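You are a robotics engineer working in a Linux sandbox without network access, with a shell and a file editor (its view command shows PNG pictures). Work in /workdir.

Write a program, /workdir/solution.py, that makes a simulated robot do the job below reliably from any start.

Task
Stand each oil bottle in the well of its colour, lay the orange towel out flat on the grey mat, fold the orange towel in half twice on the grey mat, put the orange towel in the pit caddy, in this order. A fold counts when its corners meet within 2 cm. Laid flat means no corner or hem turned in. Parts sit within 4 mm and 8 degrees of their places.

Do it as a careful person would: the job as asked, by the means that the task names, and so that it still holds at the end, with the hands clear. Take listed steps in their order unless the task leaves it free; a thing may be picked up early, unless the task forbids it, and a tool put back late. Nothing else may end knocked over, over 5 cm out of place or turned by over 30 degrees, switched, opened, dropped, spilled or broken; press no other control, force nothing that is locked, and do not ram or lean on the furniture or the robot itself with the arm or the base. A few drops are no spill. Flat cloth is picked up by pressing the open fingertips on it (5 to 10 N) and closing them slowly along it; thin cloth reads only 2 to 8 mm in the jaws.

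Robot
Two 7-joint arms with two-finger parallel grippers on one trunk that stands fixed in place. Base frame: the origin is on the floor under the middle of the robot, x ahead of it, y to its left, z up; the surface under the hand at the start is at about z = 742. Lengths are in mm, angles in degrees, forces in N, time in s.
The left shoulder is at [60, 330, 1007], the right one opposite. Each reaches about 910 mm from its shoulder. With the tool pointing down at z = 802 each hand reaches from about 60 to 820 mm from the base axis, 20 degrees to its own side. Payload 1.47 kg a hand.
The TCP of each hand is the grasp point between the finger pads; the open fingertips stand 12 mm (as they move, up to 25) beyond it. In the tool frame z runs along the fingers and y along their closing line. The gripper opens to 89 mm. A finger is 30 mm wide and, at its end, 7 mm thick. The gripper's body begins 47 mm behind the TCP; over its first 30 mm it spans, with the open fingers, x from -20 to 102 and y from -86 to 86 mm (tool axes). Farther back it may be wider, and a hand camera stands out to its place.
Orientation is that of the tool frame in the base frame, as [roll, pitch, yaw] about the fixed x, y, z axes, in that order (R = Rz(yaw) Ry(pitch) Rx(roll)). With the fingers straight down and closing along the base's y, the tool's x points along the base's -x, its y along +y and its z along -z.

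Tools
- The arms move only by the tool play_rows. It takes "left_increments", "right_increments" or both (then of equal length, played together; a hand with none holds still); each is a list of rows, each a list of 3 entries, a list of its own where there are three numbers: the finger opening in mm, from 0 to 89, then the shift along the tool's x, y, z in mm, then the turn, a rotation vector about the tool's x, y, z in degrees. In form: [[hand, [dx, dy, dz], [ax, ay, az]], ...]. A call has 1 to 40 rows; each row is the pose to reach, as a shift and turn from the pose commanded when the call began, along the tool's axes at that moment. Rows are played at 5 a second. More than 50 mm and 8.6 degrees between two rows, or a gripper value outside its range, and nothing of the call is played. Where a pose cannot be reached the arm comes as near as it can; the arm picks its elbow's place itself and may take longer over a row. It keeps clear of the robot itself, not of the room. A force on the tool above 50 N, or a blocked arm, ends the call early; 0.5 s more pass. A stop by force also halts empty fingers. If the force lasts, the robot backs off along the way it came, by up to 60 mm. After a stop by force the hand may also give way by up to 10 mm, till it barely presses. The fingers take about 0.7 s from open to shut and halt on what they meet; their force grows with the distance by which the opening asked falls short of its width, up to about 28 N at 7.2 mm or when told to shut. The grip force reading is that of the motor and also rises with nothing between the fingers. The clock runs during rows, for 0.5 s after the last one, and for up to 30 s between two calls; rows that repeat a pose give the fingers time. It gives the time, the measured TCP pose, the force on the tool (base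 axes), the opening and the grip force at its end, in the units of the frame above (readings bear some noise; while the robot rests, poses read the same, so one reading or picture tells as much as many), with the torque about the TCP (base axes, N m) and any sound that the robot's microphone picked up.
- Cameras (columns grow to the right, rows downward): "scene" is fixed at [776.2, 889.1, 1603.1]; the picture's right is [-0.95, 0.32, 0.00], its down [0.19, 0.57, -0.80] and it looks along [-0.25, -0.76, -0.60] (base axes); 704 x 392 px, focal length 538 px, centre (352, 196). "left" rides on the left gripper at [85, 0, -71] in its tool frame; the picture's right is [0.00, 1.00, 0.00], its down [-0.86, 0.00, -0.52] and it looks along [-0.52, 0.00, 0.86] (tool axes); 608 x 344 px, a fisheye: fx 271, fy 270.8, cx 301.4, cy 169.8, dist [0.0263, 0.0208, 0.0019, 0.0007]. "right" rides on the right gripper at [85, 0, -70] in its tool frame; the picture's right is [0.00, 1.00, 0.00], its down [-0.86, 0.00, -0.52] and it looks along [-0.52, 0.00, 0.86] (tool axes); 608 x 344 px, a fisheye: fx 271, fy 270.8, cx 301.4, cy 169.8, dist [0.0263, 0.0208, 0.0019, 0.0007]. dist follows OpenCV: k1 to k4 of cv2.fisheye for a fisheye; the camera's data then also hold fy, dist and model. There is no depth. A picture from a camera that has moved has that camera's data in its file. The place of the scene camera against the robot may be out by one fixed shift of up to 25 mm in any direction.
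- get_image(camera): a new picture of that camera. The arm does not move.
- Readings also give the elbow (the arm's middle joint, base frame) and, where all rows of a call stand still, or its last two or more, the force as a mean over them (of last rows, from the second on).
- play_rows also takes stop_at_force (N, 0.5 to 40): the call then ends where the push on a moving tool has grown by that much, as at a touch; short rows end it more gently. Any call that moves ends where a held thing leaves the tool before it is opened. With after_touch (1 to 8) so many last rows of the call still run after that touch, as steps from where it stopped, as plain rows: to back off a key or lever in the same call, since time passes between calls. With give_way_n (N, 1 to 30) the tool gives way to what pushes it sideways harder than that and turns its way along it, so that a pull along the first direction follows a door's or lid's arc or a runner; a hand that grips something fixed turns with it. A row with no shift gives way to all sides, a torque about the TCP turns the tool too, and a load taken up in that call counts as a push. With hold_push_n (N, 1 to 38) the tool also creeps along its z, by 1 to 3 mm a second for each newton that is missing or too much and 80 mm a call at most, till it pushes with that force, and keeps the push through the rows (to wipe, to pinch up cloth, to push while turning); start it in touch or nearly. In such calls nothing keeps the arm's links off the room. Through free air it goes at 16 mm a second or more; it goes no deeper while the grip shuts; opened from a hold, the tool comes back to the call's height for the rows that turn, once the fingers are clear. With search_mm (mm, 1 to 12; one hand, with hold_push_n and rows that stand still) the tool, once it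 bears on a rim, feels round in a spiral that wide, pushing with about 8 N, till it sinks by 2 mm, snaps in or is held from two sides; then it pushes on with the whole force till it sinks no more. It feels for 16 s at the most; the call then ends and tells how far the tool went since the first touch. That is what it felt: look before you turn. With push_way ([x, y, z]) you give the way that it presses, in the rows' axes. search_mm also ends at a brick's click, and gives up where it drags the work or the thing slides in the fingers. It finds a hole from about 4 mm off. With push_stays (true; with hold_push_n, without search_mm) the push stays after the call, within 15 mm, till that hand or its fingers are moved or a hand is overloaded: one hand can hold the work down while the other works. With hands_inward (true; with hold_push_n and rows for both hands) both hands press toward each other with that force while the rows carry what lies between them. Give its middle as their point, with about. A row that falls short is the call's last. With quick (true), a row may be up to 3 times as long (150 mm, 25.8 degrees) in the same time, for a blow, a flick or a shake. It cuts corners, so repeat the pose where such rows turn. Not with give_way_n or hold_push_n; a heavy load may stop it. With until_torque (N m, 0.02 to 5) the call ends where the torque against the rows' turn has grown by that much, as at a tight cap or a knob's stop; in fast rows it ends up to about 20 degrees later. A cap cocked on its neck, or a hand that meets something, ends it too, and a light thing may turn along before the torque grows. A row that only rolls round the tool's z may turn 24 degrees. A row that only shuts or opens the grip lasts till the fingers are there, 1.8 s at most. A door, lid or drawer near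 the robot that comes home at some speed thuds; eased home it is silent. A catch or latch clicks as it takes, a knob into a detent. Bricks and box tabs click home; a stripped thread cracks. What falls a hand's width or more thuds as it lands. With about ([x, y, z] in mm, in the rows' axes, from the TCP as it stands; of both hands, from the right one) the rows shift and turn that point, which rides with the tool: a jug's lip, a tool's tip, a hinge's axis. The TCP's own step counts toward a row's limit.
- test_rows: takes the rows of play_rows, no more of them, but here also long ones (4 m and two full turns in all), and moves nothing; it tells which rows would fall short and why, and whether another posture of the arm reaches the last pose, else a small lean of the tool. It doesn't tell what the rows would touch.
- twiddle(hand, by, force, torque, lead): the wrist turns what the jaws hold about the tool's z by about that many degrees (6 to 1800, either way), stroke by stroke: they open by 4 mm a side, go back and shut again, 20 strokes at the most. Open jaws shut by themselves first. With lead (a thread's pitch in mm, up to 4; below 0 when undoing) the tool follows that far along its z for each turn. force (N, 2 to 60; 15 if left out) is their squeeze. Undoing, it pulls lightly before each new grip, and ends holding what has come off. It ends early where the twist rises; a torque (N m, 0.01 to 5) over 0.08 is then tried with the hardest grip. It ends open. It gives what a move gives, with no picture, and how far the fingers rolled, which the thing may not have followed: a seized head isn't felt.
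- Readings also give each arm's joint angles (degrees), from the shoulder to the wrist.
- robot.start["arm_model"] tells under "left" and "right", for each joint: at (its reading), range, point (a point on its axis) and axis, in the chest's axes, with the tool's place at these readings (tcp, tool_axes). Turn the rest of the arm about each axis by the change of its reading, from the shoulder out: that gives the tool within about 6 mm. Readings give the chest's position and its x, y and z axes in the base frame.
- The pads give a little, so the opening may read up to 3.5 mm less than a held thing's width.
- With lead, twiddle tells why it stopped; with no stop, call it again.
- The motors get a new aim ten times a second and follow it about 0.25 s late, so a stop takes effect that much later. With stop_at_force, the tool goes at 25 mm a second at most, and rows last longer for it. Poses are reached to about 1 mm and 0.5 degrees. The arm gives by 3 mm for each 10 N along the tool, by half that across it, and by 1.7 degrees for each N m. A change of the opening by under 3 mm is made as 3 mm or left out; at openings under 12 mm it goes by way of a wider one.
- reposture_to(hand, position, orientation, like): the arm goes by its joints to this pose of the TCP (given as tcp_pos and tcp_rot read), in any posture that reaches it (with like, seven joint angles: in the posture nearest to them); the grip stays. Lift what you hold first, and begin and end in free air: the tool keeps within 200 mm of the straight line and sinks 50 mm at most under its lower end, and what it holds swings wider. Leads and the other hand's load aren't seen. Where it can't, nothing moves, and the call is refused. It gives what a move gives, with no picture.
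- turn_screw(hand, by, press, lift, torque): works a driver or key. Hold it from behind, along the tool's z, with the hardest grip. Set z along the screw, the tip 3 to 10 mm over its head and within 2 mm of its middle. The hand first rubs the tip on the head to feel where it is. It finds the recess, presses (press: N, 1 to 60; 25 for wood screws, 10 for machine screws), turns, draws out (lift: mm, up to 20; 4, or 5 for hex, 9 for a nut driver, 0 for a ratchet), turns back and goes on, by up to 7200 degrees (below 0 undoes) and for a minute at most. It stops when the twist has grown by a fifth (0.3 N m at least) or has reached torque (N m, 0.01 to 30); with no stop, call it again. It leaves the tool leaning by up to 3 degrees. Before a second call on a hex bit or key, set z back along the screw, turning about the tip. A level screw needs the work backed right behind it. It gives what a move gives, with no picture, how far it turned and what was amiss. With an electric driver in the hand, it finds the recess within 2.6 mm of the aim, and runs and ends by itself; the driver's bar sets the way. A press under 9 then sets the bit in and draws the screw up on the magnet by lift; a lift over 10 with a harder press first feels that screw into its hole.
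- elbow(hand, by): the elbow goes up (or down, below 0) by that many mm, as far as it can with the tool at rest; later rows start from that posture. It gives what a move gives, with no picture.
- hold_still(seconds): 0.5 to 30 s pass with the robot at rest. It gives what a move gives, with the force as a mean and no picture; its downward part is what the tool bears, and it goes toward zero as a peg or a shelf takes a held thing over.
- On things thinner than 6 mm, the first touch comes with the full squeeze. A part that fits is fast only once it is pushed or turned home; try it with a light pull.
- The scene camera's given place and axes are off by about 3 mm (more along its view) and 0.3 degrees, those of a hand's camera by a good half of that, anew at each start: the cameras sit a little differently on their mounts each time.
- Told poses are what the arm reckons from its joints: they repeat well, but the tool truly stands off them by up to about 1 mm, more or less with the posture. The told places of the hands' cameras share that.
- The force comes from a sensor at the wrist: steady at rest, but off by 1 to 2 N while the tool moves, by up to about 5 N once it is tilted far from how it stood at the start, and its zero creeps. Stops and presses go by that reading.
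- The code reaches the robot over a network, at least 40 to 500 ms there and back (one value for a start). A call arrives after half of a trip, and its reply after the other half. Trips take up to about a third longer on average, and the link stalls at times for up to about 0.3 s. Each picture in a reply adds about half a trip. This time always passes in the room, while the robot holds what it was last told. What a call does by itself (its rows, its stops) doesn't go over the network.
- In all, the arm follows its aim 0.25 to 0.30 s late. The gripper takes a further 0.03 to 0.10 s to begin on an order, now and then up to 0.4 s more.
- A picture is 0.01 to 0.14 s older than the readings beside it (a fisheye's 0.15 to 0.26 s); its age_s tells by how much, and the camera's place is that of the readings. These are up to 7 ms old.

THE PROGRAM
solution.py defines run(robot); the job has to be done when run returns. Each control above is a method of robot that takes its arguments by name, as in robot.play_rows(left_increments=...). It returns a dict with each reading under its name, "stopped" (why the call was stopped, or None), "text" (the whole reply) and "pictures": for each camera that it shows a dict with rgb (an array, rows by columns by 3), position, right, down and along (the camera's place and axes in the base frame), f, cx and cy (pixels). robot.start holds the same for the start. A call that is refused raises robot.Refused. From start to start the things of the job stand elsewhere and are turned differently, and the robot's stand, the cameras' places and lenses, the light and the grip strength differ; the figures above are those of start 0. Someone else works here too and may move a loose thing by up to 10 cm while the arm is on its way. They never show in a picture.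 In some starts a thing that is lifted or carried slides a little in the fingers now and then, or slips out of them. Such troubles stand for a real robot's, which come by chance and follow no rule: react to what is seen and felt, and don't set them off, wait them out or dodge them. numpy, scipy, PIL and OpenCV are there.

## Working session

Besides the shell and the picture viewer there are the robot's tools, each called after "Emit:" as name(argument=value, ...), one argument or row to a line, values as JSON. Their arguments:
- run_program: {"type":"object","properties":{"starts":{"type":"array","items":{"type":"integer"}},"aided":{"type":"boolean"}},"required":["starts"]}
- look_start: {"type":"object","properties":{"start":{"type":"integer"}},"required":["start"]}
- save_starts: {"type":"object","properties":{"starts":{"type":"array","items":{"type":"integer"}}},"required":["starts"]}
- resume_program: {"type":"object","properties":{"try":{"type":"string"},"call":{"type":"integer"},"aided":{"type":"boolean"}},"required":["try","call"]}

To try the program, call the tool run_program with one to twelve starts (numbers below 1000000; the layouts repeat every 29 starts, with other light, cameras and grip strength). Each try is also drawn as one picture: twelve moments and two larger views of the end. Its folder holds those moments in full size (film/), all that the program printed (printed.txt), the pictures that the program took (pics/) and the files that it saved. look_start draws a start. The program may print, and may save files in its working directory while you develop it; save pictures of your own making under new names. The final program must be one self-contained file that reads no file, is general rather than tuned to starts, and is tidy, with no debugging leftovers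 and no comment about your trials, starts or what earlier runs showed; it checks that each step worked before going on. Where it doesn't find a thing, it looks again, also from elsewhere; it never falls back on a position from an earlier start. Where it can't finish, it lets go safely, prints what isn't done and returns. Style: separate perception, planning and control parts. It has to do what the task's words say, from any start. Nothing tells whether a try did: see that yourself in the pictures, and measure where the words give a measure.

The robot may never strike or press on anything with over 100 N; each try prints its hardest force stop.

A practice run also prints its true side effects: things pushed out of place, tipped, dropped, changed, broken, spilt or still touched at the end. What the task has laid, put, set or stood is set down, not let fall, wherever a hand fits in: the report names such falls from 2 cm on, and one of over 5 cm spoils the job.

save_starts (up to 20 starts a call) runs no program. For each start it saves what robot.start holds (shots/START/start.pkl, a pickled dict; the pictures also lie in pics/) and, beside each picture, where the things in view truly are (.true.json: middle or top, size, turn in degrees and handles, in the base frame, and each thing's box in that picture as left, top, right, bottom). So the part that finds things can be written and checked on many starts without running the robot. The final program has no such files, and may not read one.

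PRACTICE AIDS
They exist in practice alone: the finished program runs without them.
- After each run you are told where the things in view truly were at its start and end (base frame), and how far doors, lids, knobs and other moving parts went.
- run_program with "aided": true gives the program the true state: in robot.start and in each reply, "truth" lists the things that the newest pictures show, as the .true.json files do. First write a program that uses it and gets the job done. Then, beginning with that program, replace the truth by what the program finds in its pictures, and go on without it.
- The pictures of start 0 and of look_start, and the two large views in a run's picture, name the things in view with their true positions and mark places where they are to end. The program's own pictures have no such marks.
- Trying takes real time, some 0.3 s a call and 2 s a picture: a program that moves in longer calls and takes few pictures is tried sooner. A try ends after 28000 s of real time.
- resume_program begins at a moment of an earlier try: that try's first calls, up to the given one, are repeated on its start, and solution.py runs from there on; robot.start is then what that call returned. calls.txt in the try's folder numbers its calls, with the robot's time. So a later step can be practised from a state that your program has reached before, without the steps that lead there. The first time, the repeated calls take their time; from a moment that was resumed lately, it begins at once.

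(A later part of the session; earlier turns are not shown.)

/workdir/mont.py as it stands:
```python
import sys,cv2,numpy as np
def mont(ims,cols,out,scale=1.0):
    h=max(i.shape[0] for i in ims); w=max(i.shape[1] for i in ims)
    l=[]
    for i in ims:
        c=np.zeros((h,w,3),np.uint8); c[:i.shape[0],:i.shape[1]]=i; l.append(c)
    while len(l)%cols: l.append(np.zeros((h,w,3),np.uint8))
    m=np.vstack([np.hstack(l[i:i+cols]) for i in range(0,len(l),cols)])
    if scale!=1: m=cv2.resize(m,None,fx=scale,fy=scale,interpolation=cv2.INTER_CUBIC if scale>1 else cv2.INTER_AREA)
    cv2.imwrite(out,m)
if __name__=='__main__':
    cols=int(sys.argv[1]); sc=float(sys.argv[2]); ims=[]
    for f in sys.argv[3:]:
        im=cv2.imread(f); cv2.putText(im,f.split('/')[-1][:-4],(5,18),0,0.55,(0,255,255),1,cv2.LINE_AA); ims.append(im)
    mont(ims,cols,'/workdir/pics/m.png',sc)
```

```bash
cd /workdir; cat src/e_towel.py; for f in dev/x3.py dev/x5.py dev/e82.py dev/hook.py; do echo "#### $f"; cat $f; done
```

```text
class Setback(Exception):
    """A step went wrong, and the towel has to be spread anew."""


class Towel:
    """Spreads the towel on the mat, folds it twice and puts it in the caddy."""

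    def __init__(self, arms, bottles):
        self.arms, self.bottles = arms, bottles
        self.mat = None
        self.cloth = None

    @property
    def room(self):
        return Room(self.bottles.caddy, self.mat)

    def find_mat(self):
        self.arms.move({"left": rest_pose("left")})
        for xy in ((560.0, -230.0), (560.0, -80.0), (480.0, -380.0)):
            self.mat = find_mat(self.arms.look("right", view_pose("right", xy, 470.0, 0.0)), xy)
            if self.mat:
                self.arms.mat = self.mat
                return
        raise GiveUp("the mat was not found")

    def view(self, xy, height, z, turn=0.0):
        hand, other = HANDS if self.mat.side(xy) > 170.0 else HANDS[::-1]
        yaw = heading(self.mat.out) + (turn if hand == "right" else -turn)
        pose = view_pose(hand, xy + (0.0 if turn else 0.09 * height) * way(yaw), height, yaw)
        self.arms.travel({hand: pose, other: rest_pose(other)}, rest=2)
        return find_towel(self.arms.picture(hand), xy, z)

    def look(self, xy, height=480.0, z=TABLE + 4.0):
        """Finds the whole towel: near xy if it is there, else on the mat or beside it."""
        places = [xy] + [self.mat.place(*p) for p in ((200.0, 0.0), (100.0, 400.0), (150.0, 250.0))]
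        for xy in places:
            cloth = self.view(xy, height, z)
            for more, turn in ((40.0, 0.0), (60.0, 90.0)):
                if cloth and not cloth.whole:
                    cloth = self.view(cloth.middle, height + more, z, turn)
            if cloth and cloth.whole:
                self.cloth = cloth
                return cloth
            height = 480.0
        raise GiveUp("the towel was not found")

    def held(self, hand):
        return self.arms.grip[hand] <= GENTLE and self.arms.width(hand) > max(self.arms.grip[hand] + 0.5, 1.5)

    def pinch(self, pinches, force=7.0):
        """Presses the open fingertips on the cloth and shuts them. True if all hands hold it."""
        arms = self.arms
        poses = {hand: pinch.pose for hand, pinch in pinches.items()}
        arms.travel({**{hand: rest_pose(hand) for hand in HANDS}, **approach(pinches)})
        arms.move({hand: shifted(pose, z=60.0) for hand, pose in poses.items()})
        for hand, pose in poses.items():
            arms.move({hand: shifted(pose, z=-12.0)}, step=5.0, stop_at_force=2.5)
        arms.move({hand: arms.pose(hand) for hand in poses}, least=5, hold_push_n=force)
        shut = {hand: pinch.shut(arms.pose(hand)) for hand, pinch in pinches.items()}
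        for _ in range(4):
            if not arms.move(shut, least=9 // max(map(len, shut.values())) + 1, hold_push_n=force):
                arms.grip.update({hand: arms.width(hand) for hand in shut})
                shut = {hand: poses[-1:] for hand, poses in shut.items()}
            elif max(map(arms.width, shut)) > 25.0:
                force = max(force / 2, 3.0)
                shut = {hand: [shifted(arms.pose(hand), z=1.0)] for hand in shut}
            else:
                break
        if all(self.held(hand) and arms.width(hand) < 30.0 for hand in pinches):
            return True
        self.let_go(list(pinches))
        return False

    def carry(self, legs, step=20.0):
        """Moves the towel leg by leg, and makes sure after each that it is still held."""
        for leg in legs:
            for _ in range(3):
                arrived = self.arms.move(leg, step=step)
                if not all(self.held(hand) for hand in leg):
                    raise Setback("the towel slipped")
                if arrived:
                    break

    def let_go(self, hands, opening=56.0):
        self.arms.set_grip(hands, opening, least=3)
        self.arms.move({hand: drawn_in(hand, shifted(self.arms.pose(hand), z=150.0)) for hand in hands}, step=25.0)

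    def poses(self):
        return {hand: self.arms.pose(hand) for hand in HANDS}

    def hang(self, slant):
        """Lifts the towel to the mat's front and draws it taut; returns the pair of hands."""
        self.carry(plan_lift(self.mat, self.poses(), slant), step=30.0)
        pair, front = pair_of(self.poses(), slant), middle_of(self.poses())
        if pair.span < 395.0:
            self.arms.move(pair._replace(span=400.0).at(front, CARRY), step=3.0, stop_at_force=2.0)
        if not all(map(self.held, HANDS)):
            raise Setback("the towel slipped")
        return pair._replace(span=max(pair_of(self.poses()).span - 6.0, pair.span), out=heading(self.mat.out))

    def trail(self, pair):
        """Lays the hanging towel away from the robot, so that its free end comes to lie near."""
        legs = plan_trail(self.room, pair)
        self.carry(legs)
        self.let_go(HANDS)
        return (middle_of(legs[0]) + 2 * middle_of(legs[-1])) / 3

    def draw(self):
        """Lays down whatever one hand still holds, drawn out long."""
        holding = sorted(filter(self.held, HANDS), key=self.arms.width)[:1]
        free = [hand for hand in HANDS if hand not in holding]
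        self.arms.set_grip(free, 56.0, least=3)
        self.arms.move({hand: drawn_in(hand, shifted(self.arms.pose(hand), z=60.0)) for hand in free})
        self.arms.travel({hand: rest_pose(hand) for hand in free})
        for hand in holding:
            with suppress(Setback):
                self.carry(plan_draw(self.mat, hand, self.arms.pose(hand)), step=25.0)
            self.let_go([hand])
        return self.mat.place(110.0, 20.0)

    def lay(self, pair, length, width):
        """Lays the towel that hangs by a hem flat, toward the robot."""
        legs, middle = plan_lay(self.room, pair, length, width)
        self.carry(legs[:1], step=30.0)
        self.arms.wait(1.0)
        self.carry(legs[1:])
        self.smooth_out(pair, legs[-1])
        return middle

    def smooth_out(self, pair, poses):
        """Opens the hands on the hem that they have laid, each toward its own corner."""
        wider = pair._replace(span=pair.span + 36.0).at(middle_of(poses), fingertip(poses["left"])[2])
        self.arms.move({hand: pose._replace(grip=44.0) for hand, pose in wider.items()}, least=6)
        self.let_go(HANDS, 44.0)

    def put_down(self, hem, lengthwise, beyond):
        """Lifts what both hands have pinched and lays it down in the way that suits the hold."""
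        pair = self.hang(0.0 if hem else TRAIL_SLANT)
        if pair.span < 140.0:
            return self.draw(), pair
        if hem and pair.span < 240.0:
            return self.lay(pair, TOWEL_LENGTH, TOWEL_WIDTH), pair
        if beyond and (215.0 if lengthwise else WIDE_HOLD) < pair.span < DIAGONAL_HOLD:
            return self.lay(pair._replace(slant=10.0), TOWEL_WIDTH, TOWEL_LENGTH), pair
        return self.trail(pair), pair

    def fetch(self):
        """Takes the towel out of the tray and draws it out on the mat."""
        pinches = plan_fetch(self.bottles.caddy, self.cloth)
        if self.pinch(pinches, 5.0):
            pose = pinches["left"].pose
            self.arms.move({"left": within_reach("left", pose_at(pose.pos, TABLE + 460.0, pose.yaw, 0.0))}, step=25.0)
            return self.draw()
        return self.cloth.middle

    def spread(self, xy):
        """Lifts the towel by its tips and lays it down again, till it lies flat and ready for folding."""
        inset, last, best, stale, hem = 18.0, None, 0.0, 0, None
        for _ in range(ROUNDS):
            cloth = self.look(xy)
            dbg('SPREAD', DBG.n, round(cloth.spread, 2))
            if cloth.is_flat() and lies_ready(self.room, cloth):
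                return
            if self.bottles.caddy.distance(cloth.middle) < 0.0:
                xy = self.fetch()
                continue
            best, stale = (cloth.spread, 0) if cloth.spread > best + 0.05 else (best, stale + 1)
            hem = None if hem and cloth.spread < 0.8 else plan_hem(self.room, cloth)
            pinches = hem or stale < 5 and plan_tips(self.room, cloth, inset, last and last._replace(stale=stale))
            if not pinches:
                pinches, best = plan_tip(self.room, cloth, inset), 0.0
            if not self.pinch(pinches):
                xy, inset = cloth.middle, min(inset + 8.0, 42.0)
                continue
            inset = 18.0
            try:
                if len(pinches) == 1:
                    xy, last = self.draw(), None
                    continue
                left, right = (fingertip(pose)[:2] for pose in self.poses().values())
                xy, pair = self.put_down(hem, cloth.lengthwise(left, right) > 0.7,
                                         left_of(right - left) @ (cloth.middle - left) > 0.0)
                last = Hold(np.array([fingertip(pose)[:2] for pose in self.poses().values()]), pair.span, 0)
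            except Setback:
                dbg('SLIP')
                xy, last = self.draw(), None
        raise GiveUp("the towel could not be laid flat")

    def take(self, pinches, force):
        if not self.pinch(pinches, force):
            raise Setback("the pinch missed the towel")

    def fold_across(self):
        """Lifts the towel by the middles of its long hems and lays it down doubled."""
        self.take(plan_halving(self.room, self.cloth), 7.0)
        up, down = plan_doubling(self.room, self.poses())
        self.carry(up)
        self.arms.wait(1.0)
        self.carry(down, step=15.0)
        self.let_go(HANDS, 30.0)
        self.look(middle_of(down[-1]) + TOWEL_LENGTH / 4 * self.mat.out, 330.0, TABLE + 6.0)

    def fold_along(self):
        """Turns the right edge of the doubled towel over onto the left one."""
        box = self.cloth.box(self.mat.out)
        pinch, legs = plan_turnover(self.cloth.corners(box))
        self.take({"right": pinch}, 12.0)
        P['w2'] = self.arms.width('right')
        self.carry(legs, step=12.0)
        self.arms.move({"right": plan_release(self.arms.pose("right"), 30.0)}, step=8.0, least=5)
        self.arms.shift(["right"], z=120.0)
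        self.look(box.place(0.0, box.width / 4), 260.0, TABLE + 12.0)

    def stow(self, goal, ahead):
        """Takes the packet next to its four corners and lays it in the tray."""
        arms = self.arms
        corner, out = self.cloth.stack(self.mat.out)
        cost, pinch = corner_pinch(self.room, corner, out)
        if cost > 12.0:
            raise Setback("the hand has no room at the towel's corner")
        turn = wrap(pinch.pose.yaw - heading(pinch.inward))
        self.take({"left": pinch}, 12.0)
        P['w3'] = self.arms.width('left')
        grip = fingertip(arms.pose("left"))[:2]
        self.carry(plan_raising(grip, out, turn), step=20.0)
        depth, side = (grip - corner) @ np.transpose([out, left_of(out)])
        legs = plan_lowering(goal + depth * ahead + side * left_of(ahead), ahead, turn)
        self.carry(legs[:1], step=30.0)
        arms.wait(1.0)
        self.carry(legs[1:], step=12.0)
        self.stroke_flat(ahead)

    def stroke_flat(self, ahead):
        """Sets the held edge down and opens the hand on it, so that the outer finger strokes it flat."""
        arms = self.arms
        arms.shift(["left"], z=-22.0, step=4.0, stop_at_force=2.0)
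        opened = shifted(arms.pose("left"), (P['op3'] - arms.width("left")) / 2 * ahead)._replace(grip=P['op3'])
        arms.move({"left": opened}, least=11, rest=3, hold_push_n=5.0)
        arms.shift(["left"], z=50.0, step=12.0)
        arms.move({"left": drawn_in("left", shifted(arms.pose("left"), z=100.0))})
#### dev/x3.py
ROUNDS=30; INSET=np.array([6.,8.])
P=dict(ridge1=4.,skew1=2.1,lean1=0.,bite2=52.,grip2=0.,end2=5.3,skew2=5.,bite3=50.,aside3=31.,tilt3=11.,grip3=12.,diag3=20.,op3=55.)
def cs(): return np.array(true('orange towel')['own_corners'],float)
def iv(v): return '(%s)'%','.join('%d'%round(x) for x in v)
def size(T,out=None):
    box=T.cloth.box(T.mat.out if out is None else out); return f'[{DBG.n}] {box.depth:.0f}x{box.width:.0f}'
def setup(robot,caddy,mat):
    A=Arms(robot); B=Bottles(A); T=Towel(A,B); T.mat=A.mat=Mat(np.array(mat,float),way(0.))
    inward=way(caddy[2]+90.); row=-left_of(inward)
    B.caddy=Caddy(np.array(caddy[:2])-WELLS_TO_MIDDLE*inward,row,1,('green','yellow','red','blue','purple'))
    return A,B,T
def offs(ids,out):
    c=cs()[ids]; return (c[:,:2]-c[0,:2])@np.array([out,left_of(out)]).T
def stack(ids,out=way(0.)):
    c=cs()[ids]; e=offs(ids,out); dbg('IDS',DBG.n,ids)
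    return ' '.join(n+iv(v) for n,v in zip('BCD',e[1:]))+f" max {max(norm((a-b)[:2]) for a,b in combinations(c,2)):.0f}"
def order():
    c=cs(); o=sorted(range(4),key=lambda i:c[i,0]); a,d=sorted(o[:2],key=lambda i:-c[i,1]); b,cc=sorted(o[2:],key=lambda i:-c[i,1]); return [a,b,cc,d]
def order2():
    c=cs(); o=sorted(range(4),key=lambda i:-c[i,1]); a,b=sorted(o[:2],key=lambda i:c[i,2]); d,cc=sorted(o[2:],key=lambda i:c[i,2]); return [a,b,cc,d]
#### dev/x5.py
import json
REC=open('rec.txt','w')
def rec(kind,**k):
    print(json.dumps(dict(kind=kind,n=DBG.n,**{a:(np.round(b,1).tolist() if isinstance(b,(np.ndarray,float,np.floating)) else b) for a,b in k.items()},P=P)),file=REC,flush=True)
def worst(ids): return max(norm((a-b)[:2]) for a,b in combinations(cs()[ids],2))
def closeups(A,T,out):
    try: corner,out=T.cloth.stack(out)
    except Exception: return
    A.travel({'right':rest_pose('right')})
    A.look('left',view_pose('left',corner+(10*out+10*left_of(out)),200.))
#### dev/e82.py
def tray_looks(A,B,T):
    cad=B.caddy
    T.cloth=find_towel(A.look('left',view_pose('left',cad.tray+15*cad.inward,280.)),cad.tray,TABLE+14)
    return T.cloth.box(cad.inward).out
def run(robot):
    rng=np.random.default_rng(int(abs(robot.start['left_tcp_pos'][0]*10+robot.start['right_tcp_pos'][1]*1000)))
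    A=Arms(robot)
    A.unwind('right',rest_pose('right')); A.unwind('left',rest_pose('left'))
    B=Bottles(A); B.stand_all()
    T=Towel(A,B); T.find_mat(); xy=T.mat.place(100.,400.); first=rng.integers(2)
    for rep in range(2):
      P.update(dict(lean1=65.,skew1=.6) if (rep+first)%2 else dict(lean1=0.,skew1=2.1))
      n0=DBG.n; T.spread(xy); ids=order(); rec('flat',ids=ids,c=cs()[ids],pics=DBG.n-n0,t=A.reading['time'])
      try:
        T.fold_across(); rec('one',ids=ids,c=cs()[ids]); T.fold_along(); rec('two',ids=ids,c=cs()[ids]); print('F%.0f'%worst(ids),end=' ')
        closeups(A,T,T.mat.out); rec('close',ids=ids,c=cs()[ids])
        home=T.cloth.stack(T.mat.out)[0]
        for k in (0,2):
            xy=T.cloth.middle
            if worst(ids)>30: break
            P.update(grip3=float(rng.choice([0,12])),bite3=float(rng.choice([50,57]))); P['op3']=P['bite3']+5
            before=cs()[ids]; out0=T.cloth.box(T.mat.out).out; cad=B.caddy
            if k<2:
                T.stow(home,T.mat.out); T.look(xy,260.,TABLE+12); out=T.cloth.box(T.mat.out).out; goal=T.mat.out
            else:
                B.survey(); cad=B.caddy; goal=cad.inward
                T.stow(cad.tray+90.*cad.inward+72.*left_of(cad.inward),cad.inward); out=tray_looks(A,B,T); xy=cad.tray
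            rec('stow',k=k,ids=ids,before=before,out0=np.array(heading(out0)),out=np.array(heading(out)),c=cs()[ids],tray=cad.tray,inw=np.array(heading(goal))); print('S%.0f'%worst(ids),end=' ')
            closeups(A,T,out); rec('close',ids=ids,c=cs()[ids])
        if A.reading['time']>900: break
      except Setback as e: print('setback',e,end=' '); rec('setback'); xy=T.draw()
#### dev/hook.py


# ---- development hook (not part of the final program)
import pickle as _pk
class DBG: n=0; truth={}; log=open('log.txt','w')
def dbg(*a): print(*a,file=DBG.log,flush=True)
def true(name,top=False): return DBG.truth.get((name,top))
def r1(v): return np.round(np.asarray(v,float),1).tolist()
class _Robot:
    def __init__(s,r):
        s._r=r; s.start=r.start; s.Refused=r.Refused
        DBG.truth.update({(t['name'],'top' in t):t for t in r.start.get('truth') or []})
    def get_image(s,**k):
        x=s._r.get_image(**k); s.t=x.get('truth') or []
        DBG.truth.update({(t['name'],'top' in t):t for t in s.t}); return x
    def __getattr__(s,n):
        f=getattr(s._r,n)
        def g(**k):
            x=f(**k); hs=[h for h in HANDS if h+'_increments' in k or k.get('hand')==h]
            o={a:b for a,b in k.items() if 'increments' not in a and a not in('position','orientation','like','hand')}
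            dbg(f"   . {x['time']} {n[:4]}",*[f"{h[0]}{len(k.get(h+'_increments',[]))} {r1(x[h+'_tcp_pos'])} F{x[h+'_force']} w{x[h+'_gripper_width']}/{x[h+'_grasp_force']} q{np.round(x[h+'_joint angles']).astype(int).tolist()} e{np.int32(x[h+'_elbow']).tolist()}" for h in hs],o or '',(x['stopped'] or '').replace('the commanded pose','')[:150],('|'+x['text'][-400:] if 'search_mm' in k else ''),*[l for l in x['text'].splitlines() if 'sound' in l or 'thud' in l or 'short' in l])
            return x
        return g
_pic=Arms.picture
def _picture(self,hand):
    p=_pic(self,hand); DBG.n+=1
    _pk.dump({'pic':p,'truth':self.robot.t,'tool':tuple(self.pose(hand)),'hand':hand,'width':self.width(hand)},open(f'v_{DBG.n:02d}_{hand}.pkl','wb'))
    t=[t for t in self.robot.t if t['name']=='orange towel']
    dbg(f'pic {DBG.n} {hand}',*([np.int32(t[0]['own_corners']).tolist(),t[0]['lies_open']] if t else []))
    return p
Arms.picture=_picture
_play=Arms.play
def _p(self,rows,**o):
    ok=_play(self,rows,**o)
    for h,q in rows[-1].items():
        e=self.pose(h).pos-q.pos; a=np.degrees((self.turn(h).inv()*rotation(q)).magnitude())
        if ok and not o and (norm(e)>8 or a>3): dbg('   !! off',h,r1(e),round(a,1),'stretch',round(stretch(h,q)),'roll',round(roll(h,q)))
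    return ok
Arms.play=_p
_run=run
def run(robot): _run(_Robot(robot))
```

```bash
cd /workdir; cat dev/rec.py; echo; cat dev/an5.py; echo; cat dev/an6.py; echo; cat dev/cu.py; ls runs | tail -40; python dev/rec.py 080 | cut -c1-220 | head -90
```

```text
import json,sys,glob,numpy as np
def way(a): return np.array([np.cos(np.radians(a)),np.sin(np.radians(a))])
def off(c,a):
    c=np.array(c); o=way(a); e=(c[:,:2]-c[0,:2])@np.array([o,[-o[1],o[0]]]).T; return e
def s(e): return ' '.join('%s(%3d,%3d)'%(n,*np.round(v)) for n,v in zip('BCD',e[1:]))
for run in sys.argv[1:]:
  for f in sorted(glob.glob(f'runs/{run}*/rec.txt')):
    print(f)
    for l in open(f):
        r=json.loads(l); P=r['P']
        if r['kind']=='flat': print(' flat',r['n'],r['pics'],r['t'])
        if r['kind']=='one':
            c=np.array(r['c']); print('  one',r['n'],'lean',P['lean1'],'BA',(c[1]-c[0])[:2],'CD',(c[2]-c[3])[:2])
        if r['kind']=='two': print('  two',r['n'],'grip',P.get('grip2'),'w',P['w2'],s(off(r['c'],0)),np.array(r['c'])[:,2]-742)
        if r['kind']=='stow':
            a,b=off(r['before'],r['out0']),off(r['c'],r['out'])
            print('   st',r['k'],r['n'],'w',P['w3'],'|',s(b),'| d',s(b-a),np.array(r['c'])[:,2]-742)
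        if r['kind']=='setback': print('   setback',r['n'],P)

import sys,glob,json,pickle,re; sys.path.insert(0,'/workdir/dev')
from show import *
rows=[]
for run in sys.argv[1:]:
  for f in sorted(glob.glob(f'/workdir/runs/{run}*/rec.txt')):
    R=[json.loads(l) for l in open(f)]
    for i,r in enumerate(R):
        if r['kind']!='two' or R[i-1]['kind']!='one': continue
        one=R[i-1]; c1=np.array(one['c'])[:,:2]; c2=np.array(r['c'])[:,:2]
        p=pickle.load(open(glob.glob(f[:-7]+f"v_{one['n']:02d}_*")[0],'rb'))['pic']
        cl=find_towel(p,c1.mean(0)-[90,0],TABLE+6); box=cl.box(way(0.)); q=cl.corners(box); out=unit(q[2]-q[1]); M=np.array([out,left_of(out)]).T
        o=q[2]+MARGIN*left_of(out); P_=r['P']
        a,b=(c1-o)@M,(c2-o)@M; FL=(q[3]-o)@M; NL=(q[0]-o)@M; NR=(q[1]-o)@M
        end=FL[1]+P_['end2'] if 'grip2' in P_ else P_['end2']; skew=FL[0]+P_['skew2'] if 'grip2' in P_ else 0
        s=lambda v:'(%3.0f,%3.0f)'%tuple(v)
        m=lambda k:(b[k,0]-a[k,0]-skew,b[k,1]+a[k,1]-end)
        print(f[18:-8].ljust(12),one['n'],'g',int(P_.get('grip2',0)),'w%4.1f'%P_['w2'],'hd %4.1f'%heading(out),'1:',*[n+s(v) for n,v in zip('ABCD',a)],'FL',s(FL),'NL',s(NL),'NR',s(NR),'| dA',s(b[0]-a[0]),'mC',s(m(2)),'mD',s(m(3)),'err',s((b[2]+b[3]-b[0]-b[1])/2))
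        rows.append([*(b[0]-a[0]),*m(2),*m(3),*((b[2]+b[3]-b[0]-b[1])/2)])
print(np.mean(rows,0).round(1),np.std(rows,0).round(1))

import sys,glob,json,pickle,re; sys.path.insert(0,'/workdir/dev')
from show import *
D=[]
for run in sys.argv[1:]:
  for f in sorted(glob.glob(f'/workdir/runs/{run}*/rec.txt')):
    R=[json.loads(l) for l in open(f)]
    for i,r in enumerate(R):
        if r['kind']!='two' or R[i-1]['kind']!='one': continue
        one=R[i-1]; c1=np.array(one['c'])[:,:2]; c2=np.array(r['c'])[:,:2]
        if norm(c2[2]-c2[3])>35: continue
        p=pickle.load(open(glob.glob(f[:-7]+f"v_{one['n']:02d}_*")[0],'rb'))['pic']
        cl=find_towel(p,c1.mean(0)-[90,0],TABLE+6); box=cl.box(way(0.)); q=cl.corners(box); out=unit(q[2]-q[1]); M=np.array([out,left_of(out)]).T
        o=q[2]+MARGIN*left_of(out); P_=r['P']
        a,b=(c1-o)@M,(c2-o)@M; FL=(q[3]-o)@M; NL=(q[0]-o)@M; NR=(q[1]-o)@M
        end=FL[1]+P_['end2'] if 'grip2' in P_ else P_['end2']; skew=FL[0]+P_['skew2'] if 'grip2' in P_ else 0
        end,skew=P_.get('e_',end),P_.get('s_',skew)
        d=dict(end=end-262,skew=skew,FLx=FL[0],FLy=FL[1]-262,NLx=NL[0]+193,NLy=NL[1]-256,NRx=NR[0]+192,bite=P_['bite2']-53,g=P_.get('grip2',0),w=P_['w2']-11,hd=heading(out))
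        for k,n in enumerate('ABCD'):
            for j,ax in enumerate('xy'): d[n+'1'+ax]=a[k,j]; d[n+'2'+ax]=b[k,j]
        D.append(d)
G={k:np.array([d[k] for d in D],float) for k in D[0]}
def reg(y,xs):
    Y=eval(y,{},G); X=np.column_stack([eval(x,{},G) for x in xs]+[np.ones(len(Y))]); c=np.linalg.lstsq(X,Y,rcond=None)[0]; e=Y-X@c
    s=np.sqrt(e@e/(len(Y)-X.shape[1])); se=s*np.sqrt(np.diag(np.linalg.pinv(X.T@X)))
    print(y,'=',' '.join(f'{a:+.2f}({b:.2f})*{x}' for a,b,x in zip(c,se,xs+['1'])),f' sd {s:.1f} (raw {Y.std():.1f})')
if __name__=='__main__':
    reg('(C2y+D2y)/2',['end','skew','(C1y+D1y)/2','bite'])
    reg('(C2y+D2y)/2',['end','skew','C1y','D1y','bite','g','w'])
    reg('(C2x+D2x)/2',['end','skew','(C1x+D1x)/2','(C1y+D1y)/2','NRx'])
    reg('(A2y+B2y)/2',['FLy','NLy','FLx'])
    reg('(A2x+B2x)/2',['FLx','NLx','FLy'])
    reg('(C2y+D2y-A2y-B2y)/2',['end','skew','FLy','NLy','FLx'])
    reg('(C2x+D2x-A2x-B2x)/2',['end','skew','FLy','NLx','FLx','NRx'])
    reg('B1y-A1y',['FLy','NLy','FLx','NLx','NRx'])
    reg('B1y-A1y',['FLy','NLy'])
    reg('B1y-A1y+C2y-D2y',['B1y-A1y','w','g'])
    reg('B1x-A1x',['FLx-NLx','NRx','FLy','NLy'])
    reg('C1x-D1x',['FLx-NLx','NRx','FLy','NLy'])
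    reg('B1y-A1y',['C1x-D1x-B1x+A1x'])

import sys,glob,json,pickle; sys.path.insert(0,'/workdir/dev')
from show import *
ims=[]
for run in sys.argv[2:]:
  for f in sorted(glob.glob(f'/workdir/runs/{run}*/rec.txt')):
    for r in map(json.loads,open(f)):
        if r['kind']!='close': continue
        p=pickle.load(open(glob.glob(f[:-7]+f"v_{r['n']:02d}_*")[0],'rb'))['pic']
        c=np.array(r['c']); px=project(p,c); m=np.int32(px[1:].mean(0)); h=50
        im=cv2.copyMakeBorder(p['rgb'][...,::-1],h,h,h,h,0)[m[1]:m[1]+2*h,m[0]:m[0]+2*h]
        im=np.uint8(np.clip(cv2.resize(im,None,fx=2,fy=2,interpolation=cv2.INTER_CUBIC)*(230/np.percentile(im,99)),0,255))
        for n,q in zip('ABCD',px):
            q=tuple(np.int32((q-m+h)*2).tolist()); cv2.circle(im,q,1,(255,0,0),-1); cv2.putText(im,n,(q[0]+2,q[1]+9),0,0.3,(255,255,0),1,cv2.LINE_AA)
        cv2.putText(im,f"{f[-11:-8]} {r['n']}",(2,12),0,0.4,(0,255,255),1); ims.append(im)
mont(ims,int(sys.argv[1]),'/workdir/pics/m.png',1)
075_start105
075_start106
075_start107
075_start108
075_start109
075_start110
075_start111
075_start112
075_start113
075_start114
075_start115
076_start0
077_start114
078_start114
079_start114
080_start114942
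080_start130576
080_start245288
080_start430037
080_start451673
080_start473702
080_start543800
080_start62857
080_start726039
080_start728692
080_start765275
080_start808192
081_start543800
082_start163568
082_start346004
082_start56639
082_start639317
082_start702274
082_start771643
082_start796840
082_start809710
082_start814277
082_start823078
082_start83553
082_start89932
runs/080_start114942/rec.txt
runs/080_start130576/rec.txt
 flat 24 4 314.6
  one 26 lean 72.0 BA [4. 8.] CD [9. 8.]
  two 27 grip 0.0 w 12.0 B(  4,  8) C( -1,  6) D( -4, -8) [ 2.  7. 22. 22.]
   st 2 30 w 16.8 | B(  6,  7) C(  5,  4) D(  0,-11) | d B(  2, -1) C(  6, -2) D(  3, -3) [ 6. 13. 29. 32.]
 flat 38 7 799.5
  one 40 lean 72.0 BA [ 6. -2.] CD [10. -2.]
  two 41 grip 0.0 w 10.0 B(  6, -2) C(  7, -6) D(  3,-26) [ 2.  9. 14. 23.]
   setback 43 {'lean1': 72.0, 'bite2': 54.0, 'grip2': 0.0, 'end2': 0.0, 'skew2': 8.5, 'bite3': 50.0, 'aside3': 31.0, 'tilt3': 11.0, 'grip3': 12.0, 'diag3': 38.0, 'op3': 62.0, 'w2': 10.0, 'w3': 14.8}
runs/080_start245288/rec.txt
 flat 28 5 460.4
  one 30 lean 72.0 BA [9. 3.] CD [11.  4.]
  two 31 grip 0.0 w 12.0 B( 10,  3) C(  9,  4) D(  2,-11) [ 2.  8. 22. 22.]
   st 2 34 w 15.6 | B( 32,  5) C( 35,  6) D( 24, -6) | d B( 22,  2) C( 26,  2) D( 22,  5) [ 5.  5. 13. 18.]
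 flat 41 6 954.0
  one 43 lean 72.0 BA [ 8. -2.] CD [10.  0.]
  two 44 grip 0.0 w 10.8 B(  9, -1) C(  6,  2) D(  3,-15) [ 2.  7. 13. 22.]
   st 2 47 w 15.9 | B( 13, -1) C( 11,  2) D(  5,-16) | d B(  4,  0) C(  5,  0) D(  2, -1) [ 5.  6. 15. 24.]
runs/080_start430037/rec.txt
 flat 35 11 549.0
  one 37 lean 72.0 BA [7. 6.] CD [8. 5.]
  two 38 grip 6.0 w 11.2 B(  8,  6) C(  9,  5) D(  8,-15) [ 2.  7. 13. 28.]
   st 2 41 w 14.7 | B( 83, 75) C( 77, 75) D( 73, 54) | d B( 75, 68) C( 68, 70) D( 65, 69) [10.  5. 12. 23.]
 flat 52 10 1127.5
  one 54 lean 72.0 BA [6. 7.] CD [12.  7.]
  two 55 grip 0.0 w 11.2 B(  6,  7) C(  9, 10) D(  4, -4) [ 2. 10. 16. 22.]
   setback 57 {'lean1': 72.0, 'bite2': 54.0, 'grip2': 0.0, 'end2': 0.0, 'skew2': 8.5, 'bite3': 50.0, 'aside3': 31.0, 'tilt3': 11.0, 'grip3': 12.0, 'diag3': 38.0, 'op3': 62.0, 'w2': 11.2, 'w3': 14.3}
runs/080_start451673/rec.txt
 flat 26 6 464.2
  one 28 lean 72.0 BA [ 5. 13.] CD [10. 14.]
  two 29 grip 6.0 w 9.5 B(  5, 13) C(  2, 17) D( -5,  5) [ 2.  5. 15. 23.]
   st 2 32 w 17.3 | B(  3, 13) C( -3, 18) D( -7,  9) | d B( -2,  0) C( -5,  1) D( -2,  4) [ 5.  7. 18. 25.]
 flat 39 6 912.9
  one 41 lean 72.0 BA [2. 9.] CD [12.  9.]
  two 42 grip 6.0 w 9.2 B(  2,  8) C( -4, 22) D(-11,  0) [ 3.  8.  9. 21.]
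   st 2 45 w 15.3 | B(  9,  5) C(  8, 20) D( -8,  1) | d B(  7, -3) C( 12, -2) D(  3,  1) [ 5.  6. 15. 25.]
runs/080_start473702/rec.txt
 flat 26 7 420.3
  one 29 lean 72.0 BA [14.  2.] CD [10.  2.]
  two 30 grip 0.0 w 9.2 B( 14,  3) C( 16,  7) D( 11,-11) [ 2.  8. 13. 23.]
   st 2 33 w 15.6 | B( 68, 59) C( 62, 64) D( 59, 48) | d B( 54, 56) C( 46, 57) D( 48, 59) [ 6.  7. 11. 20.]
 flat 48 14 1198.6
  one 51 lean 72.0 BA [10.  3.] CD [14.  5.]
  two 52 grip 6.0 w 12.8 B( 11,  3) C( 14,  3) D( 12,-14) [ 2.  9. 15. 24.]
   st 2 55 w 16.0 | B( 26, 23) C( 21, 29) D( 19, 16) | d B( 15, 20) C(  7, 26) D(  7, 30) [ 6.  7.  9. 27.]
runs/080_start543800/rec.txt
 flat 27 3 279.4
  one 30 lean 72.0 BA [9. 4.] CD [14.  3.]
  two 31 grip 6.0 w 13.9 B(  9,  4) C( 15,  2) D(  5,-14) [ 2.  6. 17. 21.]
   st 2 34 w 15.1 | B( 23,110) C( 24,111) D( 15, 94) | d B( 15,106) C(  9,108) D( 10,107) [ 9.  7. 13. 23.]
 flat 48 13 936.6
  one 50 lean 72.0 BA [8. 4.] CD [24.  2.]
  two 51 grip 6.0 w 12.8 B(  7,  4) C( 11,  6) D(-10, -6) [ 3.  9. 15. 23.]
   st 2 54 w 15.1 | B( 29, -1) C( 27,  6) D( 11, -9) | d B( 22, -5) C( 16,  0) D( 21, -3) [ 8.  7. 12. 30.]
runs/080_start62857/rec.txt
 flat 23 4 314.7
  one 25 lean 72.0 BA [4. 2.] CD [7. 4.]
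  two 26 grip 6.0 w 12.0 B(  4,  3) C( 10, -2) D(  8,-19) [ 2.  8. 11. 25.]
   st 2 29 w 16.8 | B( 20,  1) C( 23, -3) D( 19,-18) | d B( 16, -2) C( 13, -1) D( 10,  1) [ 6.  5. 10. 26.]
 flat 38 8 785.5
  one 41 lean 72.0 BA [ 7. -3.] CD [ 8. -2.]
  two 42 grip 0.0 w 13.1 B(  8, -2) C( 11,  0) D(  6,-17) [ 2. 10. 16. 20.]
   st 2 45 w 16.0 | B( 15,  9) C( 14,  9) D( 13, -7) | d B(  7, 11) C(  3,  9) D(  6, 10) [ 5.  6. 13. 24.]
runs/080_start726039/rec.txt
 flat 24 5 350.2
  one 26 lean 72.0 BA [3. 9.] CD [9. 9.]
  two 27 grip 6.0 w 9.2 B(  3,  8) C( -3,  7) D( -7, -9) [ 2.  7. 22. 22.]
   st 2 30 w 17.2 | B(  2, 13) C( -2, 16) D( -6,  6) | d B( -1,  5) C(  1,  9) D(  1, 15) [ 7.  9. 20. 23.]
 flat 39 8 860.5
  one 41 lean 72.0 BA [4. 8.] CD [12.  7.]
  two 42 grip 6.0 w 12.4 B(  4,  8) C(  7,  2) D(  0,-12) [ 2.  6. 14. 22.]
   st 2 45 w 15.2 | B( 81, 57) C( 80, 55) D( 74, 46) | d B( 77, 49) C( 73, 53) D( 74, 58) [10.  7. 13. 24.]
runs/080_start728692/rec.txt
 flat 24 4 346.2
  one 26 lean 72.0 BA [8. 1.] CD [13.  0.]
  two 27 grip 0.0 w 12.0 B(  8,  1) C( 13, -6) D(  7,-21) [ 2.  8. 12. 23.]
   st 2 30 w 16.4 | B( 25,  0) C( 26, -2) D( 20,-15) | d B( 18, -1) C( 13,  4) D( 13,  6) [ 5.  5. 11. 26.]
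 flat 38 7 883.5
  one 40 lean 72.0 BA [-3.  8.] CD [12. 10.]
  two 41 grip 6.0 w 12.0 B( -3,  9) C(  0,  3) D( -5,-12) [ 2.  4. 24. 23.]
   st 2 44 w 18.0 | B(  0,  7) C( -1,  8) D( -7, -8) | d B(  3, -2) C( -1,  5) D( -3,  4) [ 5. 10. 21. 30.]
runs/080_start765275/rec.txt
 flat 27 6 522.0
  one 29 lean 72.0 BA [4. 1.] CD [13.  1.]
  two 30 grip 6.0 w 10.4 B(  4,  1) C(  7,  1) D(  3,-19) [ 2.  9. 15. 26.]
   st 2 33 w 16.9 | B(  5,  1) C(  2,  3) D( -1,-13) | d B(  1,  0) C( -5,  2) D( -4,  6) [ 7. 12. 18. 30.]
 flat 39 5 1033.3
  one 41 lean 72.0 BA [4. 4.] CD [11.  2.]
  two 42 grip 0.0 w 9.1 B(  4,  4) C(  6,  1) D(  3,-18) [ 2.  8. 14. 25.]
```

```bash
cd /workdir; cat dev/show.py | head -40; python dev/cu.py 7 082; python dev/rec.py 082 | cut -c1-200 | grep -v setback | head -100
```

```text
import sys,glob,pickle,os; sys.path.insert(0,'/workdir'); os.chdir('/tmp')
from solution import *
from mont import mont
def show(f,half=(230,230),step=1.3,label=None,pinch=None):
    d=pickle.load(open(f,'rb')); p=d['pic']; t=[t for t in d['truth'] if t['name']=='orange towel']
    c=find_towel(p,p['position'][:2]); mid=c.middle if c else p['position'][:2]
    plan=Plan(p,mid,half,746,step)
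    im=np.clip(plan.rgb[...,::-1]*255*0.85/np.percentile(plan.value,97)*(0.5+0.5*plan.seen[...,None]),0,255).astype(np.uint8)[::-1,::-1].copy()
    def px(q): k=(np.asarray(q)[:2]-plan.origin)/plan.step; return (int(im.shape[1]-1-k[1]),int(im.shape[0]-1-k[0]))
    txt=label or f.split('runs/')[1].replace('start','').replace('/v_',' ')[:-9]
    if c:
        for q in c.outline[::2]: cv2.circle(im,px(q),0,(0,255,0),-1)
        for k in c.tips(): cv2.putText(im,f'{k.angle:.0f}',px(k.xy-18*k.inward+[-5,10]),0,0.4,(0,255,0),1,cv2.LINE_AA)
        b=c.box([1,0]); txt+=f' {c.spread:.2f} {b.depth:.0f}x{b.width:.0f}'+('' if c.whole else ' CUT')
    if t:
        txt+=f" o{t[0]['lies_open']}"
        for i,q in enumerate(t[0]['own_corners']):
            q=np.array(q); z=q[2]; q=p['position']+(q-p['position'])*(746-p['position'][2])/(q[2]-p['position'][2])
            cv2.circle(im,px(q),2,(255,0,0),-1); cv2.putText(im,f'{i}'+(f':{z-742:.0f}' if z>748 else ''),px(q),0,0.45,(255,255,0),1,cv2.LINE_AA)
    for h,(q,yaw,lean) in (pinch or {}).items():
        q=np.array(q[:2]); cv2.line(im,px(q-25*way(yaw+90)),px(q+25*way(yaw+90)),(0,0,0) if h=='left' else (255,0,0),2)
    cv2.putText(im,txt,(3,14),0,0.45,(0,255,255),1,cv2.LINE_AA); return im
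if __name__=='__main__':
    mont([show('/workdir/'+f) for f in sys.argv[2:]],int(sys.argv[1]),'/workdir/pics/m.png',1)
runs/082_start163568/rec.txt
 flat 25 4 359.5
  one 27 lean 65.0 BA [ 1. 12.] CD [17.  9.]
  two 28 grip 0.0 w 9.0 B(  2, 12) C( -1, 19) D( -7,  0) [ 2.  5. 14. 21.]
   st 0 30 w 15.4 | B(  2, 13) C(  3, 19) D( -4, 10) | d B( -1,  1) C(  3,  0) D(  3, 10) [ 2.  4. 15. 30.]
   st 2 33 w 16.3 | B( 11, 15) C(  8, 17) D(  0,  9) | d B(  9,  2) C(  5, -2) D(  4, -1) [ 5.  6. 15. 24.]
 flat 40 6 806.0
  one 42 lean 0.0 BA [-21.  18.] CD [11. 17.]
  two 43 grip 0.0 w 9.0 B(-21, 19) C( -1,  5) D( -4,  7) [ 2.  2. 11. 19.]
   st 0 45 w 13.4 | B(-20, 16) C(  3,  3) D(  3,  5) | d B(  2, -2) C(  4, -2) D(  7, -2) [ 2.  3.  7. 17.]
   st 2 48 w 14.7 | B( -8, 13) C(  9,  3) D(  5,  4) | d B( 12, -3) C(  6,  0) D(  2, -1) [ 5.  8. 13. 22.]
runs/082_start346004/rec.txt
 flat 23 4 352.8
  one 25 lean 65.0 BA [-14.  16.] CD [10. 15.]
  two 26 grip 0.0 w 9.2 B(-14, 17) C( -4,  7) D(-12,  2) [ 3.  5. 14. 20.]
   st 0 29 w 14.4 | B(  1, 10) C( 11,  5) D(  4,  3) | d B( 15, -7) C( 15, -2) D( 16,  1) [ 2.  7. 11. 19.]
   st 2 32 w 16.4 | B( 12,  3) C( 23, -4) D( 18,  0) | d B( 11, -7) C( 11, -9) D( 15, -3) [ 5.  8. 11. 19.]
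 flat 38 5 808.8
  one 40 lean 0.0 BA [-24.  13.] CD [16. 10.]
  two 41 grip 0.0 w 9.2 B(-25, 13) C(  1,  9) D( -9,  6) [ 2.  6.  9. 19.]
   st 0 43 w 15.5 | B(-23, 15) C( -7, 12) D( -6, 10) | d B(  2,  3) C( -7,  3) D(  3,  4) [ 2.  8.  6. 22.]
   st 2 46 w 15.5 | B(-19, 16) C( -8, 17) D( -7, 16) | d B(  4,  1) C( -2,  5) D( -2,  6) [ 5. 10. 10. 24.]
runs/082_start56639/rec.txt
 flat 25 6 455.1
  one 27 lean 65.0 BA [3. 6.] CD [10.  7.]
  two 28 grip 0.0 w 13.3 B(  3,  6) C(-64,-47) D( -3, -7) [ 4. 11. 12. 18.]
 flat 42 13 1175.7
  one 44 lean 0.0 BA [-22.  15.] CD [ 9. 14.]
  two 45 grip 0.0 w 12.5 B(-23, 17) C(  0, 13) D(  0, 10) [ 2.  5. 10. 20.]
   st 0 48 w 16.7 | B(-21, 16) C( -1, 12) D( -3, 10) | d B(  3,  0) C( -1, -1) D( -2,  0) [ 2.  6.  8. 17.]
   st 2 51 w 12.5 | B(-17, 17) C(  1, 15) D(  0, 15) | d B(  4,  1) C(  2,  3) D(  2,  4) [ 7. 10. 13. 21.]
runs/082_start639317/rec.txt
 flat 22 3 244.3
  one 24 lean 0.0 BA [-26.  22.] CD [ 7. 20.]
  two 25 grip 0.0 w 10.5 B(-26, 22) C( -3, 14) D(-12, 14) [ 5.  3. 14. 16.]
 flat 43 17 1118.8
  one 45 lean 65.0 BA [-28.   7.] CD [-21.  12.]
  two 46 grip 0.0 w 13.3 B(-28,  8) C(-24, 10) D( -4, -4) [ 5.  8. 18. 11.]
   st 0 48 w 13.3 | B(-20, 10) C(-17, 12) D(  6, -8) | d B(  8,  3) C(  7,  3) D( 10, -3) [ 2.  4. 16.  2.]
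runs/082_start702274/rec.txt
 flat 23 4 304.0
  one 25 lean 0.0 BA [6. 0.] CD [8. 0.]
  two 26 grip 0.0 w 9.7 B(  7,  0) C(  4, 10) D(  4,-10) [ 2.  8.  8. 24.]
   st 0 28 w 17.3 | B( 11, -2) C( 10,  9) D(  9,-10) | d B(  4, -2) C(  7, -1) D(  5, -1) [ 2.  4.  8. 28.]
   st 2 31 w 18.1 | B( 11, -3) C( 10, 10) D( 11, -9) | d B(  0, -2) C( -1,  1) D(  2,  1) [ 7.  7. 11. 30.]
 flat 44 12 1004.0
  one 46 lean 65.0 BA [3. 4.] CD [-5.  5.]
  two 47 grip 0.0 w 8.4 B(  3,  3) C(  1,  7) D( -2,-10) [ 3.  9. 17. 21.]
   st 0 49 w 17.3 | B(-17, 14) C(-21, 17) D(-25,  3) | d B(-20, 11) C(-21, 10) D(-24, 13) [ 2.  7. 15. 21.]
   st 2 52 w 15.2 | B(-16, 13) C(-19, 18) D(-22,  6) | d B(  2, -1) C(  2,  1) D(  2,  3) [ 7. 11. 19. 24.]
runs/082_start771643/rec.txt
 flat 27 4 350.6
  one 29 lean 0.0 BA [-4. -8.] CD [-7. -7.]
  two 30 grip 0.0 w 11.3 B( -4, -8) C( -7,  5) D(  3,-18) [ 2.  8.  6. 21.]
   st 0 32 w 15.6 | B( -3, -6) C( -7,  9) D(  1,-15) | d B(  1,  3) C(  1,  4) D( -2,  2) [ 2. 14.  9. 28.]
   st 2 35 w 14.9 | B( -7, -2) C(-19, 14) D( -9, -9) | d B( -4,  3) C(-12,  5) D(-10,  6) [ 5. 19. 11. 30.]
 flat 42 6 795.5
  one 44 lean 65.0 BA [-11.  -2.] CD [-7. -1.]
  two 45 grip 0.0 w 11.3 B(-11, -2) C( -9,  6) D(  0,-15) [ 2.  8. 13. 22.]
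   st 0 47 w 14.9 | B( -9,  1) C(-10, 13) D( -5, -8) | d B(  2,  3) C( -1,  7) D( -5,  7) [ 2. 11. 18. 33.]
   st 2 50 w 16.1 | B( -2,  3) C( -4, 12) D(  3, -8) | d B(  7,  2) C(  6,  0) D(  9,  0) [ 5. 11. 15. 24.]
runs/082_start796840/rec.txt
 flat 31 8 580.2
  one 33 lean 0.0 BA [-22.  19.] CD [12. 20.]
  two 34 grip 0.0 w 11.6 B(-22, 20) C(-11,  2) D( -6, -2) [ 2. 11.  7. 32.]
   st 0 36 w 12.5 | B(-16, 15) C( -5,  2) D( -1, -1) | d B(  7, -3) C(  6,  1) D(  5,  1) [ 2. 15. 11. 35.]
   st 2 39 w 14.9 | B(-20, 19) C( -7,  6) D( -2,  7) | d B( -4,  4) C( -2,  3) D( -1,  8) [ 7.  8.  8. 29.]
 flat 45 5 1014.9
  one 47 lean 65.0 BA [4. 2.] CD [8. 3.]
  two 48 grip 0.0 w 10.9 B(  5,  2) C( -3,  8) D( -7,-12) [ 2.  7. 17. 24.]
   st 0 50 w 15.2 | B(  4,  5) C(  8, 11) D(  7, -7) | d B( -1,  3) C( 11,  3) D( 14,  5) [ 2.  6. 23. 30.]
   st 2 53 w 16.8 | B(  1,  5) C(  6, 13) D(  6, -1) | d B( -3,  0) C( -2,  2) D( -1,  6) [ 7. 12. 25. 37.]
runs/082_start809710/rec.txt
 flat 28 4 302.7
  one 30 lean 0.0 BA [-21.  10.] CD [12. 11.]
  two 31 grip 0.0 w 12.0 B(-20, 10) C( -1,  8) D( -9,  3) [ 5.  8. 14. 22.]
   st 0 33 w 14.4 | B(-13, 11) C(  4,  9) D(  0,  0) | d B(  7,  2) C(  5,  1) D(  9, -3) [ 2.  7. 11. 21.]
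   st 2 36 w 15.1 | B( -7, 17) C(  7, 14) D(  6,  8) | d B(  6,  6) C(  3,  5) D(  6,  8) [ 7. 11. 14. 26.]
 flat 42 5 703.7
  one 44 lean 65.0 BA [-25.  14.] CD [ 0. 12.]
  two 45 grip 0.0 w 8.9 B(-24, 15) C( -6,  9) D(  3, -1) [ 2.  9. 11. 16.]
runs/082_start814277/rec.txt
 flat 28 7 511.9
  one 30 lean 0.0 BA [11.  6.] CD [19.  7.]
  two 31 grip 0.0 w 8.8 B( 11,  6) C( 13, 11) D(  1, -4) [ 2.  4. 12. 22.]
   st 0 33 w 16.8 | B( 12,  2) C( 14,  6) D(  1, -6) | d B(  1, -3) C(  0, -4) D(  1, -2) [ 2.  2.  8. 21.]
   st 2 36 w 12.8 | B( 11,  2) C( 13,  6) D(  1, -7) | d B( -1,  0) C(  0,  0) D( -1, -1) [ 5.  5. 11. 26.]
 flat 47 10 1145.6
  one 49 lean 65.0 BA [ 5. 16.] CD [16. 14.]
  two 50 grip 0.0 w 9.6 B(  6, 15) C(  7,  9) D( -8,  6) [ 2.  4. 14. 19.]
   st 0 52 w 17.6 | B( 10, 14) C( 11,  8) D( -6,  8) | d B(  5, -2) C(  5, -2) D(  2,  3) [ 2.  2.  9. 20.]
   st 2 55 w 18.8 | B( 16, 10) C( 15,  6) D( -3,  9) | d B(  6, -4) C(  4, -1) D(  4,  1) [ 5.  5. 11. 22.]
runs/082_start823078/rec.txt
 flat 25 6 435.1
  one 27 lean 65.0 BA [-13.  15.] CD [11. 15.]
  two 28 grip 0.0 w 11.2 B(-13, 15) C(-50,-36) D( -8,  8) [ 5.  6. 12. 23.]
 flat 34 5 763.5
  one 36 lean 0.0 BA [ 1. 11.] CD [ 9. 13.]
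  two 37 grip 0.0 w 8.8 B(  2, 11) C(  6, 17) D( -4, 10) [ 2.  6. 13. 21.]
   st 0 39 w 14.3 | B(  4, 13) C(  7, 16) D(  2,  9) | d B(  1,  2) C(  0, -1) D(  6, -1) [ 2.  4. 12. 25.]
```

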